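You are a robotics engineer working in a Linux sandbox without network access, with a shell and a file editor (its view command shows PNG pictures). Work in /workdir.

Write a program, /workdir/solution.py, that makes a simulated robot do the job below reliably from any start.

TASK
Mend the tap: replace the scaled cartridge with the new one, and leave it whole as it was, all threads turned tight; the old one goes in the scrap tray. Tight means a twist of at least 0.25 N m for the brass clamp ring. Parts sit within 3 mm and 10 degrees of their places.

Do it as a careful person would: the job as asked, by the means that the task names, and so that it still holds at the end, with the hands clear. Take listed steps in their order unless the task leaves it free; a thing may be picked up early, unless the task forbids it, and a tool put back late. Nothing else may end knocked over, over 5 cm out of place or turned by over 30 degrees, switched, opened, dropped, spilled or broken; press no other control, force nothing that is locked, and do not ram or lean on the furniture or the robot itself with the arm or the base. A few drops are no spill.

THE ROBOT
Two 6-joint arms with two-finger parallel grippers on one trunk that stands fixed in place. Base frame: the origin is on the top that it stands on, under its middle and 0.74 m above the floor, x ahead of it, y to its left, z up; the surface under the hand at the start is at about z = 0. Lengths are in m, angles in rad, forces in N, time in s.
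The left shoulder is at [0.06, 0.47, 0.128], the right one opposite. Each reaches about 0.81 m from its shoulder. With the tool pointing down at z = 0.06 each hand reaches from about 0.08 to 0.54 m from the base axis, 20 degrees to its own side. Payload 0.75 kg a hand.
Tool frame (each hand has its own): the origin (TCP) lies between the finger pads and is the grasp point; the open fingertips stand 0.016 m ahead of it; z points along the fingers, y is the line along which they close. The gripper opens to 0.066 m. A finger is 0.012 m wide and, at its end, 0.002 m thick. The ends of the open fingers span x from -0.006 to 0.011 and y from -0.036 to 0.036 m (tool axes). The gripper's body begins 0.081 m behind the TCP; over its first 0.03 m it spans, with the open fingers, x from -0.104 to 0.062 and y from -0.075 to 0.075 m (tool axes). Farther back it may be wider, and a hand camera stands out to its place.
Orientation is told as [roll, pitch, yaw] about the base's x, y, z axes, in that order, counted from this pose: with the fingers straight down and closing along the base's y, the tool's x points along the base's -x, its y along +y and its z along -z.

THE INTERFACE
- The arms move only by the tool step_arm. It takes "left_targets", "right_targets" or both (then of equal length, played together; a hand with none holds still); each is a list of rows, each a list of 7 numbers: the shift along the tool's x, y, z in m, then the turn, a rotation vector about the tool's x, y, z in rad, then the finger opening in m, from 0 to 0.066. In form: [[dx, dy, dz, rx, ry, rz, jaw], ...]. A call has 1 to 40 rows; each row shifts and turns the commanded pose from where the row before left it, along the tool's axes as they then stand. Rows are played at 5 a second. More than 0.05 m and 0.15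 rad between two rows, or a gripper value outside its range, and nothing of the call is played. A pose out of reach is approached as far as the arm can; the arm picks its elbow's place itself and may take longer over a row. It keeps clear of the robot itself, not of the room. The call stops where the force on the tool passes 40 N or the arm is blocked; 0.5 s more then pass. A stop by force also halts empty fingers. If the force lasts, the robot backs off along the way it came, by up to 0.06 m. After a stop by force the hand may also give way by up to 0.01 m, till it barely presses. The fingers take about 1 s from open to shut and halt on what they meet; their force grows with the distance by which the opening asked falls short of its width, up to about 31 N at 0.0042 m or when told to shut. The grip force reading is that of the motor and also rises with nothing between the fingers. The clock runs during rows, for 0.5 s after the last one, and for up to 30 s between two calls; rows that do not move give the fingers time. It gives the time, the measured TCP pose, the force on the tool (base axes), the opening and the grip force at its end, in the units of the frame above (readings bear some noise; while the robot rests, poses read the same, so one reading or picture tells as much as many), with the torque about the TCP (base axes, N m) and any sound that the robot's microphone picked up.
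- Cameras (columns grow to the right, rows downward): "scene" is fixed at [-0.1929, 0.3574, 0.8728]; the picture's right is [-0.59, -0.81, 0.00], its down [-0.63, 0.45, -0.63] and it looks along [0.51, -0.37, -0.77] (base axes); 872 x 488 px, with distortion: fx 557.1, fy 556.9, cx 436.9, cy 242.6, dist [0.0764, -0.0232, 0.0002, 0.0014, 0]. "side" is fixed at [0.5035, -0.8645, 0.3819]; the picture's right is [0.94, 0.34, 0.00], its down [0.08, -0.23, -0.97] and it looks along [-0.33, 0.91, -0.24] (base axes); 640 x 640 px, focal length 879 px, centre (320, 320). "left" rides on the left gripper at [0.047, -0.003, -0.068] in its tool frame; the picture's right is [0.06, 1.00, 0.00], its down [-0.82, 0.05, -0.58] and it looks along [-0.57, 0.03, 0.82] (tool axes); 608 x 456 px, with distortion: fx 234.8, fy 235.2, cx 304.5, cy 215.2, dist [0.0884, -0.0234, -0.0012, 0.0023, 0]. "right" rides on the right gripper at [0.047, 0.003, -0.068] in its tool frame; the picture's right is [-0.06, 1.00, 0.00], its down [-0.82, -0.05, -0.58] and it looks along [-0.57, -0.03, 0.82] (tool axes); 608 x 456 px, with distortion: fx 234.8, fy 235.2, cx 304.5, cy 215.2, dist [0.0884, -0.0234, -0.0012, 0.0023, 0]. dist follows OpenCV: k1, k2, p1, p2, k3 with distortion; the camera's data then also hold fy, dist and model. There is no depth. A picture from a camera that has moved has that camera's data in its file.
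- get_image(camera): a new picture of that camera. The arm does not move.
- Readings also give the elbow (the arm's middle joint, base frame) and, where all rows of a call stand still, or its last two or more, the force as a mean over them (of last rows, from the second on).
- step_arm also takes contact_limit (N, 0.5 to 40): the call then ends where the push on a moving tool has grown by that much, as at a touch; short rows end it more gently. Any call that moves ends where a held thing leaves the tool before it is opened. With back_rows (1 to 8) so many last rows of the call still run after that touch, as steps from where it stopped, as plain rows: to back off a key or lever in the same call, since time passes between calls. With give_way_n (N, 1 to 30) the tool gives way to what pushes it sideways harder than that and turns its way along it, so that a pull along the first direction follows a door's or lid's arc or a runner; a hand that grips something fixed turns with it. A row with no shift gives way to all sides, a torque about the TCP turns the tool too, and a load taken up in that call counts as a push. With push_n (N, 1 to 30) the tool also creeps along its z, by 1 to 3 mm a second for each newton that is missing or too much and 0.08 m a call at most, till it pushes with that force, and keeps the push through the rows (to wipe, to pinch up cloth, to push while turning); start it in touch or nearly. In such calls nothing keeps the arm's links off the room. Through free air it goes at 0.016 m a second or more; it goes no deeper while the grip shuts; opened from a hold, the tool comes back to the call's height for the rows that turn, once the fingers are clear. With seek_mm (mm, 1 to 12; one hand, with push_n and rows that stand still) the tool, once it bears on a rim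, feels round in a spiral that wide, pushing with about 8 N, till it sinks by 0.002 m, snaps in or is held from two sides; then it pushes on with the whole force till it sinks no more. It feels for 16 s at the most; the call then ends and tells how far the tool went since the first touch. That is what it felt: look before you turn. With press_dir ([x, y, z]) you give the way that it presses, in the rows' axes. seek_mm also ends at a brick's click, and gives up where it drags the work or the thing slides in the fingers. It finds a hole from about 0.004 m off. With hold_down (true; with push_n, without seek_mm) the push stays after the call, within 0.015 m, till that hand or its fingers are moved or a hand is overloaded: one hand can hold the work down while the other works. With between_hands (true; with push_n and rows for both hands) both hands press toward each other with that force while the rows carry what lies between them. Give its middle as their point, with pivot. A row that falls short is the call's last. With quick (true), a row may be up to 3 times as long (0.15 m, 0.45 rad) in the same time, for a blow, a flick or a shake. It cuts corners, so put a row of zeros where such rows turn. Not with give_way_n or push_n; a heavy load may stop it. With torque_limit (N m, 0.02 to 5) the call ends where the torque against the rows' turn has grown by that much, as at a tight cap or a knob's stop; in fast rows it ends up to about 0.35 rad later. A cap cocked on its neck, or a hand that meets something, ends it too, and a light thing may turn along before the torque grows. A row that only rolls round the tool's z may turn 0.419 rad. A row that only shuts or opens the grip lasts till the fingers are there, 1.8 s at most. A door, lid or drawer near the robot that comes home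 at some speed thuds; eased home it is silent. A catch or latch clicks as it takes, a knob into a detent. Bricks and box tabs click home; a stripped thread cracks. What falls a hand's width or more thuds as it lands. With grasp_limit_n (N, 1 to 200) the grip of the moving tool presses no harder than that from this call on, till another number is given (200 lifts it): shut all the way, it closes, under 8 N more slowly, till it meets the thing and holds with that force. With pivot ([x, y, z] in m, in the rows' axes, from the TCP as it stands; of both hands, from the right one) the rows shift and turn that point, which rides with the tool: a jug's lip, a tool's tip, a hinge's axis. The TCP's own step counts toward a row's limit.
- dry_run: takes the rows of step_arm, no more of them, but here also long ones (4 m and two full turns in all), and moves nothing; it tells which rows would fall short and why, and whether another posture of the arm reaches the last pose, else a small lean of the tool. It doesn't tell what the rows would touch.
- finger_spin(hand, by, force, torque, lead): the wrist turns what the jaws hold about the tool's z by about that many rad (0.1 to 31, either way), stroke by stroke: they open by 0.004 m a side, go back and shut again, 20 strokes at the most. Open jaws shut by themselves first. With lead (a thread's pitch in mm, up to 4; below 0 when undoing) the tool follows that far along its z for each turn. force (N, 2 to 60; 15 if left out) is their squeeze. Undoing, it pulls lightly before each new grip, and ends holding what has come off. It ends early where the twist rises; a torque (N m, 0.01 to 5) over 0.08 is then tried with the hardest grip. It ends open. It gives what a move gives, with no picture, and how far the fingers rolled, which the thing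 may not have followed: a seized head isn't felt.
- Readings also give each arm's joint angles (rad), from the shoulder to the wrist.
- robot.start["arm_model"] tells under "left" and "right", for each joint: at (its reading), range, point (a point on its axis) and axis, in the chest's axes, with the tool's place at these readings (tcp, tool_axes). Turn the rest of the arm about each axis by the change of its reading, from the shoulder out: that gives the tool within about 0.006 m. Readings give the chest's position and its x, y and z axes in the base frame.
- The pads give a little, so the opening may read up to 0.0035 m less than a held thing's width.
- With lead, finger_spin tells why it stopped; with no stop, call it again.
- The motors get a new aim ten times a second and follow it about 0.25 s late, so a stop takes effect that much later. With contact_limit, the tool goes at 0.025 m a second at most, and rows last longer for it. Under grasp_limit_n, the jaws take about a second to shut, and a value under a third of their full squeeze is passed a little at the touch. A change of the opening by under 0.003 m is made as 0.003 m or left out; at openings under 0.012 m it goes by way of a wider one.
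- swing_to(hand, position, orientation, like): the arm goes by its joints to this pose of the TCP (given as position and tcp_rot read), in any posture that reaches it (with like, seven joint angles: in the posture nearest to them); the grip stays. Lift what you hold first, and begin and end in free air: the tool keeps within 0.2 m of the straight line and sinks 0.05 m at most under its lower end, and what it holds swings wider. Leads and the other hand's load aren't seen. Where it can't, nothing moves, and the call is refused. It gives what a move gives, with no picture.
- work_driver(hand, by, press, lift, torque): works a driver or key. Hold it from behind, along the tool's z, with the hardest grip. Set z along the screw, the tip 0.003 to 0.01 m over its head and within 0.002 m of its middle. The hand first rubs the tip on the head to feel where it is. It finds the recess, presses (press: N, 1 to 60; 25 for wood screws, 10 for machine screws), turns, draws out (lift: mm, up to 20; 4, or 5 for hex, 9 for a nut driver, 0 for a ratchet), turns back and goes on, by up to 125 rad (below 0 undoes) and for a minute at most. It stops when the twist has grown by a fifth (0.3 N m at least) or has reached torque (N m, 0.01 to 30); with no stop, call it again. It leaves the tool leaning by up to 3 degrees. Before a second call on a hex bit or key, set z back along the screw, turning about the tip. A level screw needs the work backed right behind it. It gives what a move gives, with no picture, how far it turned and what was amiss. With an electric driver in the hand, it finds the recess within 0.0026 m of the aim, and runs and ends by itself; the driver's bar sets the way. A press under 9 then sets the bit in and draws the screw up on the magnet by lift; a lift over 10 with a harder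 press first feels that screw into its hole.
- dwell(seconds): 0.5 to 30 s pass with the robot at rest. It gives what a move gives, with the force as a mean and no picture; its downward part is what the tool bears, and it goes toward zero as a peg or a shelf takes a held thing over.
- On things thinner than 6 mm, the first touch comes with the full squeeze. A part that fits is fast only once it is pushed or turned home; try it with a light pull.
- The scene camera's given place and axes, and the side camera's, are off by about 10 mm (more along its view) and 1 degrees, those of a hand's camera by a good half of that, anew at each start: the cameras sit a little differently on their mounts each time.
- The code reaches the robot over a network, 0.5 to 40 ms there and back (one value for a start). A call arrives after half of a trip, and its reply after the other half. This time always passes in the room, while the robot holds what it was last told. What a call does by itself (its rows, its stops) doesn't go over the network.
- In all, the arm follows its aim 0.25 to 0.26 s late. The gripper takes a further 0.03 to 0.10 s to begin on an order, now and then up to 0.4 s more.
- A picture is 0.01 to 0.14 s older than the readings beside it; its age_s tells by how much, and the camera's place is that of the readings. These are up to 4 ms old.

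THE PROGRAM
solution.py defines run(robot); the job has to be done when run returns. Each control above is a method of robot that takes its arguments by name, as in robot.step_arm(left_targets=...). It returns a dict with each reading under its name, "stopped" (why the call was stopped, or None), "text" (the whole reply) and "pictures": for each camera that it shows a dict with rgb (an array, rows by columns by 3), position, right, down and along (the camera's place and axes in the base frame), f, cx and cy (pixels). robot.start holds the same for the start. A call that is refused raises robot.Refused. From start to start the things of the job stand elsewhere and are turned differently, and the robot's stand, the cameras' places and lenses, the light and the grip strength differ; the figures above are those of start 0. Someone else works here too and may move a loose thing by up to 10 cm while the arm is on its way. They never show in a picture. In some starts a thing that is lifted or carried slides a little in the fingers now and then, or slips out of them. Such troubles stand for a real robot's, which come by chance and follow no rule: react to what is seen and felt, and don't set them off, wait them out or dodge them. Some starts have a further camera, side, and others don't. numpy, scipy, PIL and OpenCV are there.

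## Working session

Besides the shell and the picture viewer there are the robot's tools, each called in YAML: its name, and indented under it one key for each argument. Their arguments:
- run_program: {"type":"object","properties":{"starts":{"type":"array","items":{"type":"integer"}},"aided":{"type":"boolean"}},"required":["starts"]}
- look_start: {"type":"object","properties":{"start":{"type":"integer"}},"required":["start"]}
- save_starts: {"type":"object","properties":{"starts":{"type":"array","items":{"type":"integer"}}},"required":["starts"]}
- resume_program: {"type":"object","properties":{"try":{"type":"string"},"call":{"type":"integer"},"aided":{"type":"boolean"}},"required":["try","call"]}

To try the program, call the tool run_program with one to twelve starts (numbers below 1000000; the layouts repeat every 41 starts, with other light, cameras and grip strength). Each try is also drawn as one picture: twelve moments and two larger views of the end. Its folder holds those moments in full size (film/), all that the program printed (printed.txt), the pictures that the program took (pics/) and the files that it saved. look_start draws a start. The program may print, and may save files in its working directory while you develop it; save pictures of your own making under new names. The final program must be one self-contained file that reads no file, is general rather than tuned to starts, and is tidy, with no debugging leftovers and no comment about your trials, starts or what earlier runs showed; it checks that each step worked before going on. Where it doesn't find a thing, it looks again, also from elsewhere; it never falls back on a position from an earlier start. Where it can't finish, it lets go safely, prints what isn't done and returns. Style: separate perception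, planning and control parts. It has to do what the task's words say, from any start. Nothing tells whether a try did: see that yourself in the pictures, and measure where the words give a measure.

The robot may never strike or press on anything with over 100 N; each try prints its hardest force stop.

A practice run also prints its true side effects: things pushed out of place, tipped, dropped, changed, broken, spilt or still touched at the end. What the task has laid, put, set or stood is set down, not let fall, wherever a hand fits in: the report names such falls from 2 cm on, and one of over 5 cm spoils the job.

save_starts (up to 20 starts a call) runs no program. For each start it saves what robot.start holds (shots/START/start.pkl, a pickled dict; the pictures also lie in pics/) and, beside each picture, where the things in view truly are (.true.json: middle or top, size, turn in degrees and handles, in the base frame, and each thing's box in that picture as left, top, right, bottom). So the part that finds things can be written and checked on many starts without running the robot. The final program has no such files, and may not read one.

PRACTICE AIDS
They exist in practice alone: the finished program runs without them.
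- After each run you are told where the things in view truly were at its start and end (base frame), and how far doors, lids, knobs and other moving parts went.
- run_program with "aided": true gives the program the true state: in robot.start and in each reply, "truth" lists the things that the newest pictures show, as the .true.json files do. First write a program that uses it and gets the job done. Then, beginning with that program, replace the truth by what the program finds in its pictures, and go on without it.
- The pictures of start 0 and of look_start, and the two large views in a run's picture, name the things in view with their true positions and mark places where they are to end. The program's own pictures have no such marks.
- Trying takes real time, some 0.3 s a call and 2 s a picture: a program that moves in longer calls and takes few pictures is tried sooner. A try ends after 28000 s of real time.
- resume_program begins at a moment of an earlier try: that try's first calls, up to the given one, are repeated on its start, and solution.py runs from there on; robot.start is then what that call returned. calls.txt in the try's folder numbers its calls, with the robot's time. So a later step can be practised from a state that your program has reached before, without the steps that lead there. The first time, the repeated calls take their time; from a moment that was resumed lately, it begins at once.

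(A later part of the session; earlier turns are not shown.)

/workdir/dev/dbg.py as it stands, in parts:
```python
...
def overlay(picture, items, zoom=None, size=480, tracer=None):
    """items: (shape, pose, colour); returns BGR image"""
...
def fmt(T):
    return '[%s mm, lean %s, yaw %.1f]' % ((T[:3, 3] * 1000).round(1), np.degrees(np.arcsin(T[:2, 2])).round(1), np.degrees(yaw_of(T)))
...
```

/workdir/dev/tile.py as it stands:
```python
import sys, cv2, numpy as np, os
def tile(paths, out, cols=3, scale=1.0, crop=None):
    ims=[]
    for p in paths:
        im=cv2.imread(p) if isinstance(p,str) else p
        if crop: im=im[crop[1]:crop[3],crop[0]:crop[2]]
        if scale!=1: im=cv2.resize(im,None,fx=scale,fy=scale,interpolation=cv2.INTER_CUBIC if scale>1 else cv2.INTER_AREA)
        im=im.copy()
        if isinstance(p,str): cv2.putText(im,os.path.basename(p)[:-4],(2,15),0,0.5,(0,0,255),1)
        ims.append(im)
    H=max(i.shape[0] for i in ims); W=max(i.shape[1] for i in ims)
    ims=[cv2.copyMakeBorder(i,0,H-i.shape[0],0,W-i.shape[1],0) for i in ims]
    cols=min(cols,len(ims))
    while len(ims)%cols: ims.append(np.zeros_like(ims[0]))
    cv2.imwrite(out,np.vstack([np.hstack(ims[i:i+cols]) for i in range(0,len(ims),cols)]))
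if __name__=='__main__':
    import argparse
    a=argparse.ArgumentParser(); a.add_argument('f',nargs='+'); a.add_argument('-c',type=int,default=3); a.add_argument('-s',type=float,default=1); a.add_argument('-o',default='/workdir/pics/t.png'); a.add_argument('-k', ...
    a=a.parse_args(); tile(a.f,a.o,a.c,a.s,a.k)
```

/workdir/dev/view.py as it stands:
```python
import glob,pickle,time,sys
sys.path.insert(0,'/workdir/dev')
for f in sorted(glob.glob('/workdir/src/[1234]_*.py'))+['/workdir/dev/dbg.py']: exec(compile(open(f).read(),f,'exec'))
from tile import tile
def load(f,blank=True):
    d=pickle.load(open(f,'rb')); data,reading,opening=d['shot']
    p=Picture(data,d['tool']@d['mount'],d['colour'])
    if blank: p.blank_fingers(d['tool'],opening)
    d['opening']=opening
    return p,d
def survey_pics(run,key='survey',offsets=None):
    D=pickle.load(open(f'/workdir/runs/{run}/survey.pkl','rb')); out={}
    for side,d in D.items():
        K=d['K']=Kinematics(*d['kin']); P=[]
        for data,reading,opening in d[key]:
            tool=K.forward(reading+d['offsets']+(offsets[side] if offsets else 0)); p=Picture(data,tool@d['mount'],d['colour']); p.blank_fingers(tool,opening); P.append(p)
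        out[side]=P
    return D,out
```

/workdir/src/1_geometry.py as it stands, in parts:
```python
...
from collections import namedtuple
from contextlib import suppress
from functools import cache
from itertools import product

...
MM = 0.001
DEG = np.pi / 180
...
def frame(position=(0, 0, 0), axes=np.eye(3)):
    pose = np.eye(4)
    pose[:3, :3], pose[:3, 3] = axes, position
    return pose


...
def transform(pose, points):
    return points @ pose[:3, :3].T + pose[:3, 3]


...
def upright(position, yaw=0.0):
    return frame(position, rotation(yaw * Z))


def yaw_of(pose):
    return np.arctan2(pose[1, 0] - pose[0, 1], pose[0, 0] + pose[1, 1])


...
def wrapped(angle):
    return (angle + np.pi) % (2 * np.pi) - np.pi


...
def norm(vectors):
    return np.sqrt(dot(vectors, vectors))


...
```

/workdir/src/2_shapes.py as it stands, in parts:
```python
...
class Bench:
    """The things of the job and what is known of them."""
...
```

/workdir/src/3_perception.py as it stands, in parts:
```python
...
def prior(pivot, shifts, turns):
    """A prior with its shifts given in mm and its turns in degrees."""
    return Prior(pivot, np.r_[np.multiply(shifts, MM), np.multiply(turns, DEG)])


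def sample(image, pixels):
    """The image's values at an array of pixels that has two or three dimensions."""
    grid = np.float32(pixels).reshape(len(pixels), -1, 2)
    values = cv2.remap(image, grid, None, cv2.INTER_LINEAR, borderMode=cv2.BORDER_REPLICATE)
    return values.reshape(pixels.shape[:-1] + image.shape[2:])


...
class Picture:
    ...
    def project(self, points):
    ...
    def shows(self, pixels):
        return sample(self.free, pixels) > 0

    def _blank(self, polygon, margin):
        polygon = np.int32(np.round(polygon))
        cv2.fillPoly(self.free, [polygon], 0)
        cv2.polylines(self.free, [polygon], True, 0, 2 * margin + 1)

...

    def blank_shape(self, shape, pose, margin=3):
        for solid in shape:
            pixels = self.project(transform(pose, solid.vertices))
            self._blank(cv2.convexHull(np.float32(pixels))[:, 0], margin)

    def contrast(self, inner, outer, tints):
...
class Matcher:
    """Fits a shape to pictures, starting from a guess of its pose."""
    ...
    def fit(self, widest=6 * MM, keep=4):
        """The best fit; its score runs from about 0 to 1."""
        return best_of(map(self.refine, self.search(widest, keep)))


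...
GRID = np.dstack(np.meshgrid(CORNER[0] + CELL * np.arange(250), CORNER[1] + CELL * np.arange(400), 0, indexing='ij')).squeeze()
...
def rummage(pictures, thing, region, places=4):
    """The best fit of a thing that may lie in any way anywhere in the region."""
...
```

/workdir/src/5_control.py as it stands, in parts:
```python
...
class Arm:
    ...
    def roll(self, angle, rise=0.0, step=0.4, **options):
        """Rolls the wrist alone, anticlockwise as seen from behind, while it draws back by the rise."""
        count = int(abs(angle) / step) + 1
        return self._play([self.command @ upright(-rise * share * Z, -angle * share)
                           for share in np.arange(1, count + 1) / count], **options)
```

View /workdir/pics/t.png

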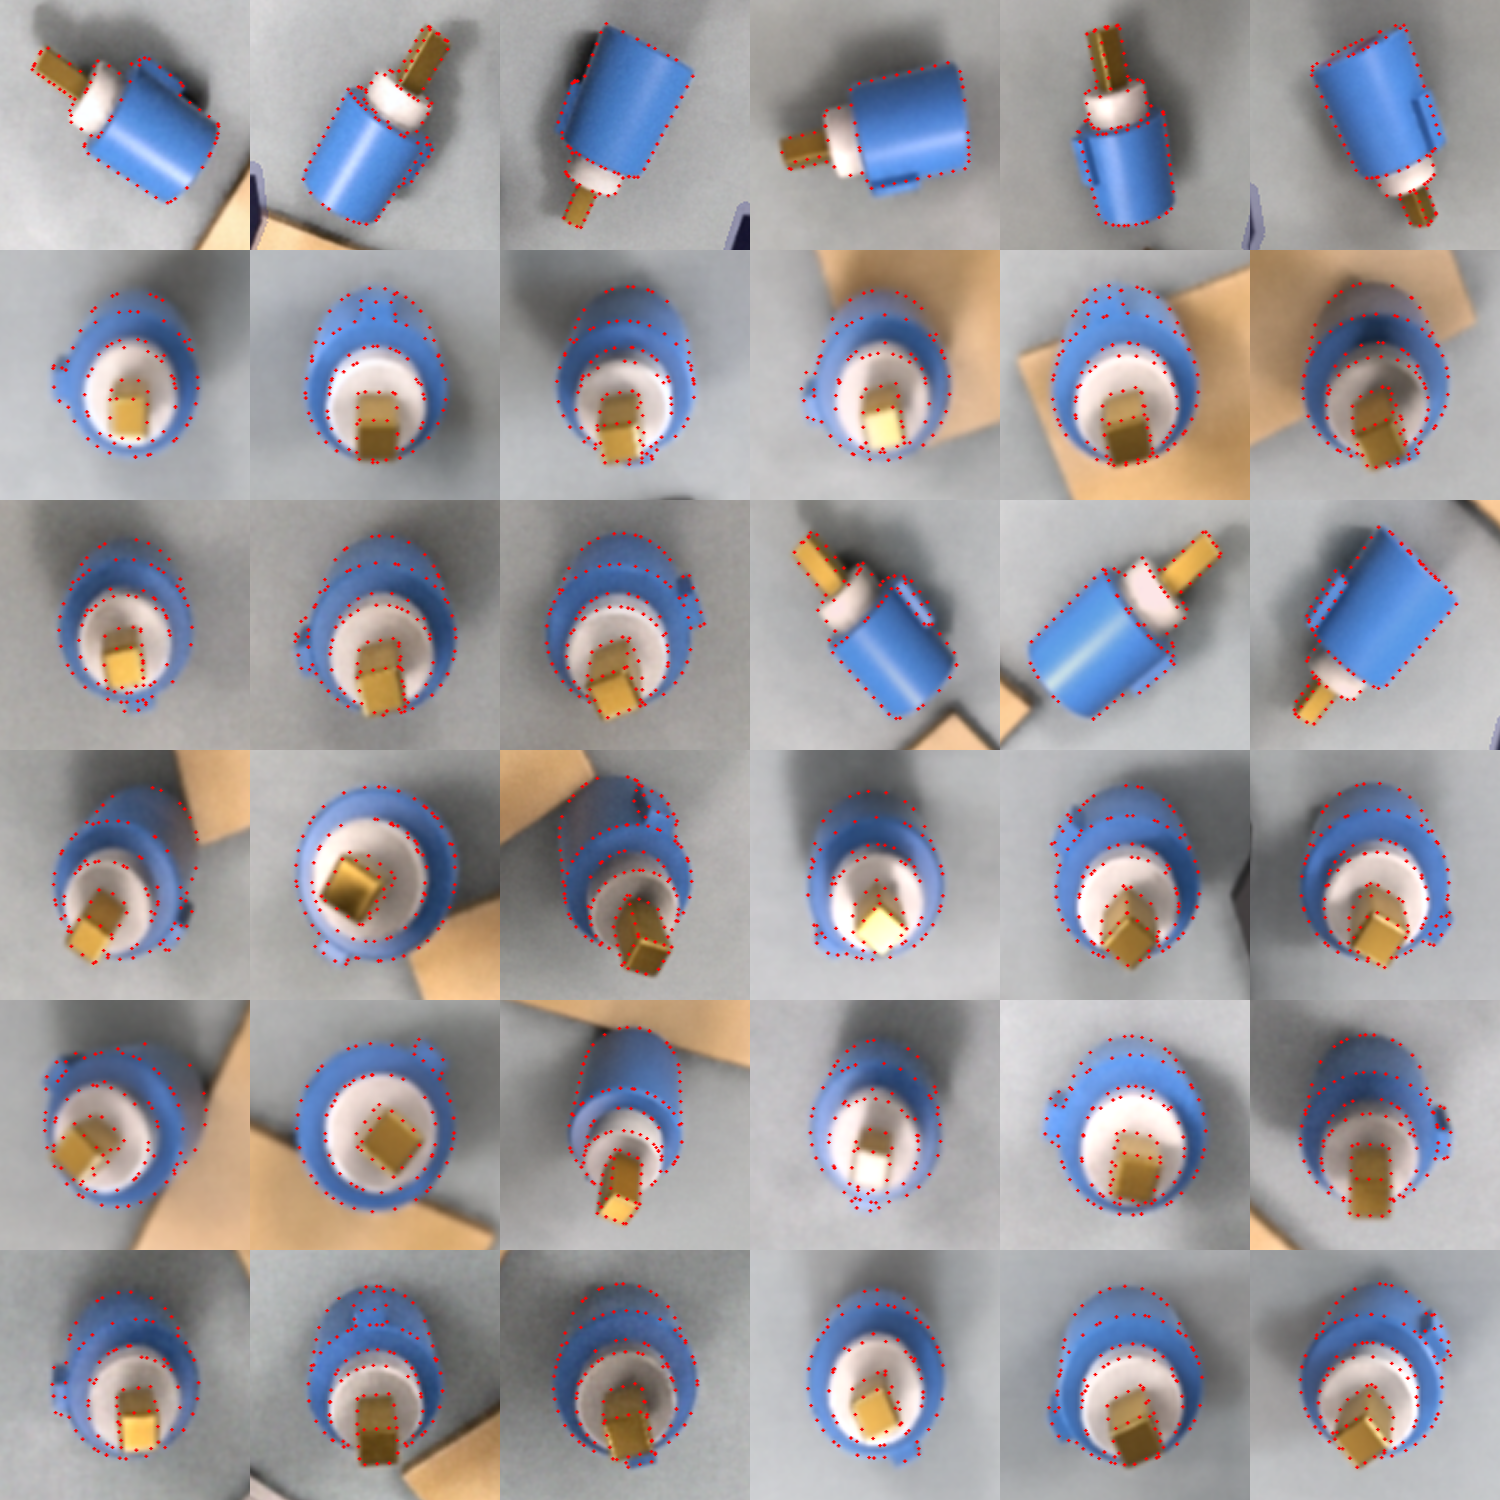

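```bash
cd /workdir && python - <<'EOF'
import re
p='src/3_perception.py'; s=open(p).read()
s=s.replace('''    def blank_shape(self, shape, pose, margin=3):
        for solid in shape:
            pixels = self.project(transform(pose, solid.vertices))
            self._blank(cv2.convexHull(np.float32(pixels))[:, 0], margin)
''','''    def without(self, shape, pose, margin=3):
        """The same picture with a shape blanked out."""
        picture = copy(self)
        picture.free = self.free.copy()
        for solid in shape:
            pixels = self.project(transform(pose, solid.vertices))
            picture._blank(cv2.convexHull(np.float32(pixels))[:, 0], margin)
        return picture
''')
open(p,'w').write(s)
p='src/1_geometry.py'; s=open(p).read()
s=s.replace("from contextlib import suppress\n","from contextlib import suppress\nfrom copy import copy\n")
open(p,'w').write(s)
EOF
cat > dev/d1.py <<'EOF'
exec(open('/workdir/dev/view.py').read())
ims=[]
def refit(pictures, shape, pose, point, shifts, turns, widest=4*MM):
    return Matcher(pictures, shape, pose, prior(pose @ frame(point), shifts, turns)).fit(widest, 3)
def lug_turn(pictures, part, pose):
    angles = np.arange(0, 360, 4) * DEG
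    probes = np.array([[(0.0195 * np.cos(a), 0.0195 * np.sin(a), z) for z in np.linspace(0.021, 0.035, 6)] for a in angles])
    evidence = 0
    for picture in pictures:
        seen = refit([picture], part.shape[:2], pose, part.middle, (1.5, 1.5, 1), (1, 1, 0.1), 2*MM).pose
        pixels = picture.project(transform(seen, probes))
        red, _, blue = np.moveaxis(sample(picture.colours, pixels), -1, 0)
        blueness = np.clip((blue - red) / (0.25 * (blue + red) + 1e-6), 0, 1)
        evidence += np.mean(picture.without(part.shape[:3], seen, 1).shows(pixels) * (blueness - 0.5), 1)
    evidence = sum(np.roll(evidence, k) for k in range(-2, 3))/5
    k = np.argmax(evidence); far = np.abs(wrapped(angles - angles[k])) > 40*DEG
    return angles[k], evidence[k], evidence[far].max()
for s in sys.argv[1:]:
    run=f'018_start{s}'; fs=sorted(glob.glob(f'/workdir/runs/{run}/*_close.pkl')); L=[load(f) for f in fs]
    L=[(p,d) for p,d in L if d['tool'][1,3]>0.1]; P=[p for p,d in L]; t=L[-1][1]['truth']['new cartridge']; B=Bench(); part=B.new
    region=norm((GRID-t['centre'])[...,:2])<0.05
    t0=time.time(); f=rummage(P,B.new,region,1); t1=time.time()
    pose=refit(P,part.shape[:2],f.pose,part.middle,(3,3,3),(4,4,.1)).pose
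    a,e,e2=lug_turn(P,part,pose); pose=pose@upright((0,0,0),a); y0=yaw_of(pose)
    g=refit(P,part.shape,pose,part.middle,(1,1,1),(1,1,6),2*MM)
    ys=[np.degrees(yaw_of(refit([p],part.shape,g.pose,part.middle,(1,1,1),(1,1,4),2*MM).pose)).round(1) for p in P]
    print(s,'%.2f'%g.score,'lug %.1f'%np.degrees(y0),fmt(g.pose),'ev %.2f next %.2f'%(e,e2),np.array(ys),'true',t['yaw'],t['tilt'],'%.1f %.1f s'%(t1-t0,time.time()-t1),flush=True)
    ims+=[overlay(p,[(B.new.shape,g.pose,(0,0,255))],True,250) for p in P]
tile(ims,'/workdir/pics/t.png',6)
EOF
python dev/d1.py 3 5 6 8 11 12 15 20 26 32 33 37
```

```text
3 0.59 lug 99.4 [[191.1 337.4  17.5] mm, lean [-84.9  -5.1], yaw 103.4] ev 0.63 next 0.00 [104.6 104.  103.5] true 96.0 90 3.1 0.4 s
5 0.45 lug -44.2 [[175.8 202.2  17.1] mm, lean [-58.5 -31.5], yaw -41.7] ev 0.57 next 0.00 [-42.9 -37.8 -44. ] true -58.0 90 2.8 0.4 s
6 0.58 lug -93.5 [[231.3 450.9   0.4] mm, lean [-0.1 -0. ], yaw -93.4] ev 0.00 next 0.00 [-93.7 -93.3 -93.6] true -93.0 0 3.2 0.4 s
8 0.51 lug -117.2 [[348.4 221.9   7.7] mm, lean [0.3 0.4], yaw -115.1] ev 0.04 next 0.00 [-116.1 -112.9 -113.3] true -112.0 0 3.4 0.4 s
11 0.49 lug -68.3 [[125.5 161.1  -0.5] mm, lean [0.2 0.2], yaw -63.7] ev 0.53 next 0.00 [-63.9 -60.8 -62.7] true -62.0 0 3.2 0.4 s
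12 0.49 lug 86.1 [[193.  330.8  16.4] mm, lean [-80.8   9. ], yaw 71.3] ev 0.91 next 0.02 [70.8 71.  71.2] true 81.0 90 2.9 0.4 s
15 0.46 lug 5.1 [[342.9 183.6   5.5] mm, lean [ -4.6 -12.3], yaw 6.9] ev 0.06 next -0.02 [10.4 10.9 11.6] true 13.0 14 3.2 0.4 s
20 0.53 lug -97.8 [[105.9 330.7  -0. ] mm, lean [0.2 0.2], yaw -107.7] ev 0.17 next 0.00 [-108.3 -107.6 -110. ] true -109.0 0 3.1 0.4 s
26 0.52 lug 178.5 [[195.7 309.2   4. ] mm, lean [-14.2  -4.6], yaw -177.7] ev 0.26 next -0.03 [-178.  -177.4 -175.8] true -178.0 15 3.0 0.4 s
32 0.46 lug -48.0 [[348.6 212.8   0.8] mm, lean [ 0.  -0.4], yaw -47.5] ev 0.39 next 0.00 [-48.  -47.1 -48.8] true -48.0 0 3.3 0.4 s
33 0.56 lug -125.0 [[340.5 255.   -1.2] mm, lean [ 0.  -0.3], yaw -121.2] ev 0.08 next 0.00 [-119.9 -121.1 -121.7] true -122.0 0 3.6 0.4 s
37 0.58 lug -0.3 [[211.8 412.3  -0.5] mm, lean [-0.1  0.3], yaw 6.5] ev 0.17 next 0.00 [5.5 8.5 6.7] true 8.0 0 3.4 0.4 s
```

```bash
cd /workdir && sed -i 's/seen, 1).shows/seen, 0).shows/' dev/d1.py && python dev/d1.py 3 5 6 8 11 12 15 20 26 32 33 37; sed -i 's/(blueness - 0.5)/(blueness - 0.35)/; s/0\.0195/0.0192/g' dev/d1.py;  python dev/d1.py 3 5 6 8 11 12 15 20 26 32 33 37
```

```text
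3 0.56 lug 87.4 [[191.1 337.3  17.5] mm, lean [-84.9  -5.1], yaw 102.2] ev 1.50 next 0.33 [103.2 103.6 102.5] true 96.0 90 3.3 0.4 s
5 0.45 lug -44.2 [[175.8 202.2  17.1] mm, lean [-58.5 -31.5], yaw -41.7] ev 1.43 next 0.16 [-42.9 -37.8 -44. ] true -58.0 90 3.1 0.4 s
6 0.58 lug -93.5 [[231.3 450.9   0.4] mm, lean [-0.1 -0. ], yaw -93.4] ev 0.49 next -0.11 [-93.7 -93.3 -93.6] true -93.0 0 3.3 0.4 s
8 0.50 lug -113.2 [[348.3 221.9   7.7] mm, lean [0.4 0.4], yaw -113.8] ev 0.37 next -0.28 [-115.2 -112.1 -112.8] true -112.0 0 3.5 0.4 s
11 0.50 lug -64.3 [[125.5 161.1  -0.5] mm, lean [0.1 0.2], yaw -63.4] ev 0.93 next -0.21 [-63.3 -60.6 -62.6] true -62.0 0 3.2 0.5 s
12 0.52 lug 74.1 [[193.  330.9  16.5] mm, lean [-80.9   8.9], yaw 70.5] ev 1.48 next 0.29 [70.5 70.6 71. ] true 81.0 90 3.0 0.4 s
15 0.47 lug 9.1 [[342.9 183.7   5.3] mm, lean [ -4.6 -12.2], yaw 11.8] ev 0.56 next -0.23 [11.8 12.7 12.9] true 13.0 14 3.0 0.4 s
20 0.54 lug -105.8 [[105.9 330.6   0. ] mm, lean [0.2 0.3], yaw -109.5] ev 0.64 next -0.16 [-110.3 -107.9 -110.7] true -109.0 0 3.1 0.4 s
26 0.52 lug 178.5 [[195.7 309.2   4. ] mm, lean [-14.2  -4.6], yaw -177.7] ev 0.76 next -0.17 [-178.  -177.4 -175.8] true -178.0 15 3.1 0.4 s
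32 0.46 lug -48.0 [[348.6 212.8   0.8] mm, lean [ 0.  -0.4], yaw -47.5] ev 0.95 next -0.19 [-48.  -47.1 -48.8] true -48.0 0 3.3 0.4 s
33 0.56 lug -121.0 [[340.5 255.   -1.2] mm, lean [ 0.  -0.3], yaw -121.0] ev 0.54 next -0.09 [-119.8 -121.  -121.7] true -122.0 0 3.6 0.4 s
37 0.58 lug -0.3 [[211.8 412.3  -0.5] mm, lean [-0.1  0.3], yaw 6.5] ev 0.85 next -0.15 [5.5 8.5 6.7] true 8.0 0 3.6 0.4 s
3 0.57 lug 91.4 [[191.1 337.4  17.6] mm, lean [-84.9  -5.1], yaw 102.6] ev 1.95 next 0.07 [103.6 103.8 102.9] true 96.0 90 3.3 0.4 s
5 0.45 lug -48.2 [[175.7 202.3  17.2] mm, lean [-58.4 -31.6], yaw -42.6] ev 1.89 next 0.13 [-43.7 -40.2 -42.6] true -58.0 90 3.2 0.4 s
6 0.58 lug -93.5 [[231.3 450.9   0.4] mm, lean [-0.1 -0. ], yaw -93.4] ev 0.56 next 0.05 [-93.7 -93.3 -93.6] true -93.0 0 3.2 0.4 s
8 0.51 lug -117.2 [[348.4 221.9   7.7] mm, lean [0.3 0.4], yaw -115.1] ev 0.44 next -0.16 [-116.1 -112.9 -113.3] true -112.0 0 3.5 0.4 s
11 0.49 lug -68.3 [[125.5 161.1  -0.5] mm, lean [0.2 0.2], yaw -63.7] ev 1.06 next -0.07 [-63.9 -60.8 -62.7] true -62.0 0 3.1 0.5 s
12 0.52 lug 74.1 [[193.  330.9  16.5] mm, lean [-80.9   8.9], yaw 70.5] ev 1.92 next 0.29 [70.5 70.6 71. ] true 81.0 90 3.0 0.4 s
15 0.47 lug 9.1 [[342.9 183.7   5.3] mm, lean [ -4.6 -12.2], yaw 11.8] ev 0.64 next -0.11 [11.8 12.7 12.9] true 13.0 14 3.0 0.5 s
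20 0.54 lug -101.8 [[105.9 330.7  -0. ] mm, lean [0.1 0.2], yaw -108.2] ev 0.72 next 0.00 [-108.7 -107.7 -110.3] true -109.0 0 3.2 0.4 s
26 0.52 lug 178.5 [[195.7 309.2   4. ] mm, lean [-14.2  -4.6], yaw -177.7] ev 0.89 next -0.11 [-178.  -177.4 -175.8] true -178.0 15 3.2 0.4 s
32 0.45 lug -44.0 [[348.6 212.8   0.8] mm, lean [ 0.  -0.4], yaw -47.0] ev 1.25 next -0.03 [-47.7 -47.  -48.7] true -48.0 0 3.5 0.4 s
33 0.56 lug -121.0 [[340.5 255.   -1.2] mm, lean [ 0.  -0.3], yaw -121.0] ev 0.66 next -0.02 [-119.8 -121.  -121.7] true -122.0 0 3.4 0.4 s
37 0.58 lug -0.3 [[211.8 412.3  -0.5] mm, lean [-0.1  0.3], yaw 6.5] ev 1.01 next 0.00 [5.5 8.5 6.7] true 8.0 0 3.4 0.4 s
```

```bash
cd /workdir && python - <<'EOF'
import pickle,glob
seen=set()
for f in sorted(glob.glob('runs/01[5-7]*/log.pkl')):
    L=pickle.load(open(f,'rb'))
    for n,a,r in L:
        if isinstance(r,dict):
            for k in('heard','stopped'):
                v=repr(r.get(k))
                if (k,v[:40]) not in seen: seen.add((k,v[:40])); print(f[5:16],n,k,v[:260])
EOF
grep -A200 'brass clamp ring$' runs/015_start0/dev.txt | cut -c1-200 | tail -48; grep -A200 'do up' runs/015_start9/dev.txt | cut -c1-160 | tail -16; ls runs/015_start0; tail -30 runs/015_start0/printed.txt
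```

```text
015_start0/ start heard None
015_start0/ start stopped None
015_start0/ step_arm heard 'pop'
015_start0/ step_arm heard 'snap'
015_start0/ step_arm stopped 'stopped in row 9 (left hand): the torque grew by the amount asked; the commanded pose is now the measured one'
015_start0/ step_arm stopped 'stopped in row 4 (left hand): the torque grew by the amount asked; the commanded pose is now the measured one'
015_start0/ step_arm stopped 'stopped in row 3 (left hand): the torque grew by the amount asked; the commanded pose is now the measured one'
015_start14 step_arm stopped 'stopped in row 10 (right hand): the torque grew by the amount asked; the commanded pose is now the measured one'
015_start14 step_arm stopped 'stopped in row 4 (right hand): the torque grew by the amount asked; the commanded pose is now the measured one'
015_start14 step_arm stopped 'stopped in row 3 (right hand): the torque grew by the amount asked; the commanded pose is now the measured one'
015_start9/ step_arm stopped 'stopped in row 2 (left hand): the torque grew by the amount asked; the commanded pose is now the measured one'
016_start16 step_arm stopped 'stopped in row 5 (left hand): the held thing left the tool; the commanded pose is now the measured one'
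016_start16 step_arm stopped 'stopped in row 4 (left hand): the force on the tool passed its limit at 48 N (the readings are from after the stop); the commanded pose is now the measured one'
016_start40 step_arm stopped 'stopped in row 6 (right hand): the held thing left the tool; the commanded pose is now the measured one'
016_start40 step_arm stopped 'stopped in row 2 (right hand): the held thing left the tool; the commanded pose is now the measured one'
017_start16 step_arm stopped 'stopped in row 8 (left hand): the force on the tool passed its limit at 49 N (the readings are from after the stop); the commanded pose is now the measured one'
017_start16 step_arm heard 'thud'
017_start16 step_arm stopped 'stopped in row 6 (left hand): the held thing left the tool; the commanded pose is now the measured one'
017_start43 step_arm stopped 'stopped in row 5 (left hand): the force on the tool passed its limit at 69 N (the readings are from after the stop); the commanded pose is now the measured one'
017_start45 step_arm heard 'thud, thud'
017_start69 step_arm stopped 'stopped in row 7 (left hand): the force on the tool passed its limit at 47 N (the readings are from after the stop); the commanded pose is now the measured one'
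017_start80 step_arm stopped 'stopped in row 3 (left hand): the force on the tool passed its limit at 45 N (the readings are from after the stop); the commanded pose is now the measured one'
#225   pull 3       [-0.1 -0.2  5.1] [-0.1  0.1  0.1] w 0.0491 Fz -9.0
#226   pull 6       [ 0.4 -0.  11.8] [-0.  -0.5  0. ] w 0.0491 Fz -9.4
#227     brass clamp ring [0.245, 0.105, 0.129] yaw 137.0 tilt 1 z [0.117, 0.142] | spare basin tap [0.226, 0.1, 0.055] yaw -74.0 tilt 0 z [0.0, 0.11]
#232     brass clamp ring [0.245, 0.105, 0.177] yaw 137.0 tilt 0 z [0.165, 0.189] | spare basin tap [0.226, 0.1, 0.055] yaw -74.0 tilt 0 z [0.0, 0.11]
#236   on           [ 0.5  0.1 -0.1] [ 0.  -0.1 -0. ] w 0.0488 Fz 4.6
#237   do up 0 0 z 4.0 -0.49 0.08 79.2
#238   do up 0 1 z 3.6 -0.7 0.06 -1.6
#239   do up 0 2 z 3.3 -0.48 0.09 -82.8
#240   do up 0 3 z 2.9 -0.03 0.06 -164.3
#241     brass clamp ring [0.245, 0.106, 0.116] yaw 176.0 tilt 0 z [0.104, 0.128] | spare basin tap [0.226, 0.1, 0.055] yaw -74.0 tilt 0 z [0.0, 0.11]
#250   do up 1 0 z 5.7 -0.07 0.08 79.5
#251   do up 1 1 z 5.3 -0.4 0.07 -1.2
#252   do up 1 2 z 4.8 -0.39 0.1 -82.2
#253   do up 1 3 z 4.6 -0.54 0.1 -163.0
#254     brass clamp ring [0.245, 0.106, 0.115] yaw -147.0 tilt 0 z [0.103, 0.127] | spare basin tap [0.226, 0.1, 0.055] yaw -74.0 tilt 0 z [0.0, 0.11]
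#267   do up 2 0 z 2.4 -0.49 0.05 79.8
#268   do up 2 1 z 1.9 -0.39 0.05 -1.3
#269   do up 2 2 z 1.4 -0.28 0.02 -82.4
#270   do up 2 3 z 1.1 -0.6 0.05 -163.1
#271     brass clamp ring [0.245, 0.106, 0.113] yaw -112.0 tilt 0 z [0.101, 0.125] | spare basin tap [0.226, 0.1, 0.055] yaw -74.0 tilt 0 z [0.0, 0.11]
#279   do up 3 0 z 1.5 -0.16 0.06 79.6
#280 STOP step_arm stopped in row 9 (left hand): the torque grew by the amount asked; the commanded pose is now the measured one []
#281   do up 3 1 z 1.2 -0.35 0.02 42.4
#282 STOP step_arm stopped in row 4 (left hand): the torque grew by the amount asked; the commanded pose is now the measured one []
#283   do up 3 2 z 0.7 0.01 -0.02 29.3
#284 STOP step_arm stopped in row 3 (left hand): the torque grew by the amount asked; the commanded pose is now the measured one []
#285   do up 3 3 z 0.7 -0.06 -0.05 26.6
#286     brass clamp ring [0.245, 0.106, 0.113] yaw 130.0 tilt 0 z [0.101, 0.125] | spare basin tap [0.226, 0.1, 0.055] yaw -74.0 tilt 0 z [0.0, 0.11]
#289 STOP step_arm None ['left hand out of reach, approached as far as the arm can: row 8 (row 8: joint 6 at its end (1 is at the shoulder); short by 0.001 m and 0.367 rad)']
#298 STOP step_arm stopped in row 3 (left hand): the torque grew by the amount asked; the commanded pose is now the measured one []
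#299   do up 4 0 z -3.8 0.01 -0.04 148.2
#300 STOP step_arm stopped in row 3 (left hand): the torque grew by the amount asked; the commanded pose is now the measured one []
#301   do up 4 1 z -4.1 -0.26 -0.03 145.4
#302 STOP step_arm stopped in row 3 (left hand): the torque grew by the amount asked; the commanded pose is now the measured one []
#303   do up 4 2 z -4.3 -0.18 0.03 142.8
#304 STOP step_arm stopped in row 3 (left hand): the torque grew by the amount asked; the commanded pose is now the measured one []
#305   do up 4 3 z -4.4 -0.06 0.06 141.1
#306     brass clamp ring [0.245, 0.106, 0.113] yaw 130.0 tilt 0 z [0.101, 0.125] | spare basin tap [0.226, 0.1, 0.055] yaw -74.0 tilt 0 z [0.0, 0.11]
#309 STOP step_arm None ['left hand out of reach, approached as far as the arm can: row 2 (row 2: joint 6 at its end (1 is at the shoulder); short by 0.001 m and 0.157 rad)']
#319   tighten -1.4 0.29 159.7
#320   tighten -1.32 0.25 158.1
#321   tighten -0.42 0.07 155.7
#322   tighten -1.12 0.26 154.9
#323   tighten -1.11 0.29 153.4
#324   tighten -1.31 0.26 152.1
#325   tighten -1.22 0.25 150.5
#326   tighten -1.09 0.26 148.9
#327     brass clamp ring [0.245, 0.106, 0.113] yaw 130.0 tilt 0 z [0.101, 0.125] | spare basin tap [0.226, 0.1, 0.055] yaw -74.0 tilt 0 z [0.0, 0.11]
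#316   do up 4 1 z 0.2 -0.13 0.06 159.3
#317 STOP step_arm stopped in row 3 (left hand): the torque grew by the amount asked; the commanded pose is now the measured one []
#318   do up 4 2 z 0.2 0.0 0.02 158.1
#319 STOP step_arm stopped in row 3 (left hand): the torque grew by the amount asked; the commanded pose is now the measured one []
#320   do up 4 3 z 0.0 -0.11 0.03 157.2
#321     brass clamp ring [0.254, 0.095, 0.113] yaw 142.0 tilt 0 z [0.101, 0.125] | spare basin tap [0.237, 0.085, 0.055] yaw -61.0 tilt 0 z [0.0, 0.11]
#324 STOP step_arm None ['left hand out of reach, approached as far as the arm can: row 1 (row 1: joint 6 at its end (1 is at the shoulder); short by 0.001 m an
#332   tighten -1.56 0.39 163.3
#333   tighten -2.36 0.6 162.6
#334   tighten -2.79 0.67 161.5
#335   tighten -2.96 0.75 160.1
#336   tighten -3.28 0.85 159.0
#337   tighten -3.85 1.02 158.0
#338   tighten -3.68 1.01 156.4
#339   tighten -3.62 0.93 154.8
#340     brass clamp ring [0.254, 0.095, 0.113] yaw 141.0 tilt 0 z [0.101, 0.125] | spare basin tap [0.237, 0.085, 0.055] yaw -61.0 tilt 0 z [0.0, 0.11]
025_above.pkl
029_at.pkl
032_gripped.pkl
037_pulled.pkl
042_lifted.pkl
057_inserted.pkl
061_pulled.pkl
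066_lifted.pkl
076_inserted.pkl
080_pulled.pkl
084_lifted.pkl
090_down.pkl
093_parked.pkl
100_above.pkl
107_at.pkl
110_gripped.pkl
114_pulled.pkl
122_lifted.pkl
139_inserted.pkl
143_pulled.pkl
146_lifted.pkl
160_inserted.pkl
164_pulled.pkl
168_lifted.pkl
174_down.pkl
177_parked.pkl
183_above.pkl
186_at.pkl
189_gripped.pkl
197_ring.pkl
207_ring.pkl
214_ring.pkl
223_ring.pkl
227_pulled.pkl
232_lifted.pkl
241_ring.pkl
254_ring.pkl
271_ring.pkl
286_ring.pkl
306_ring.pkl
327_ring.pkl
calls.txt
dev.txt
film
film.png
log.pkl
pics
printed.txt
solution.py
```

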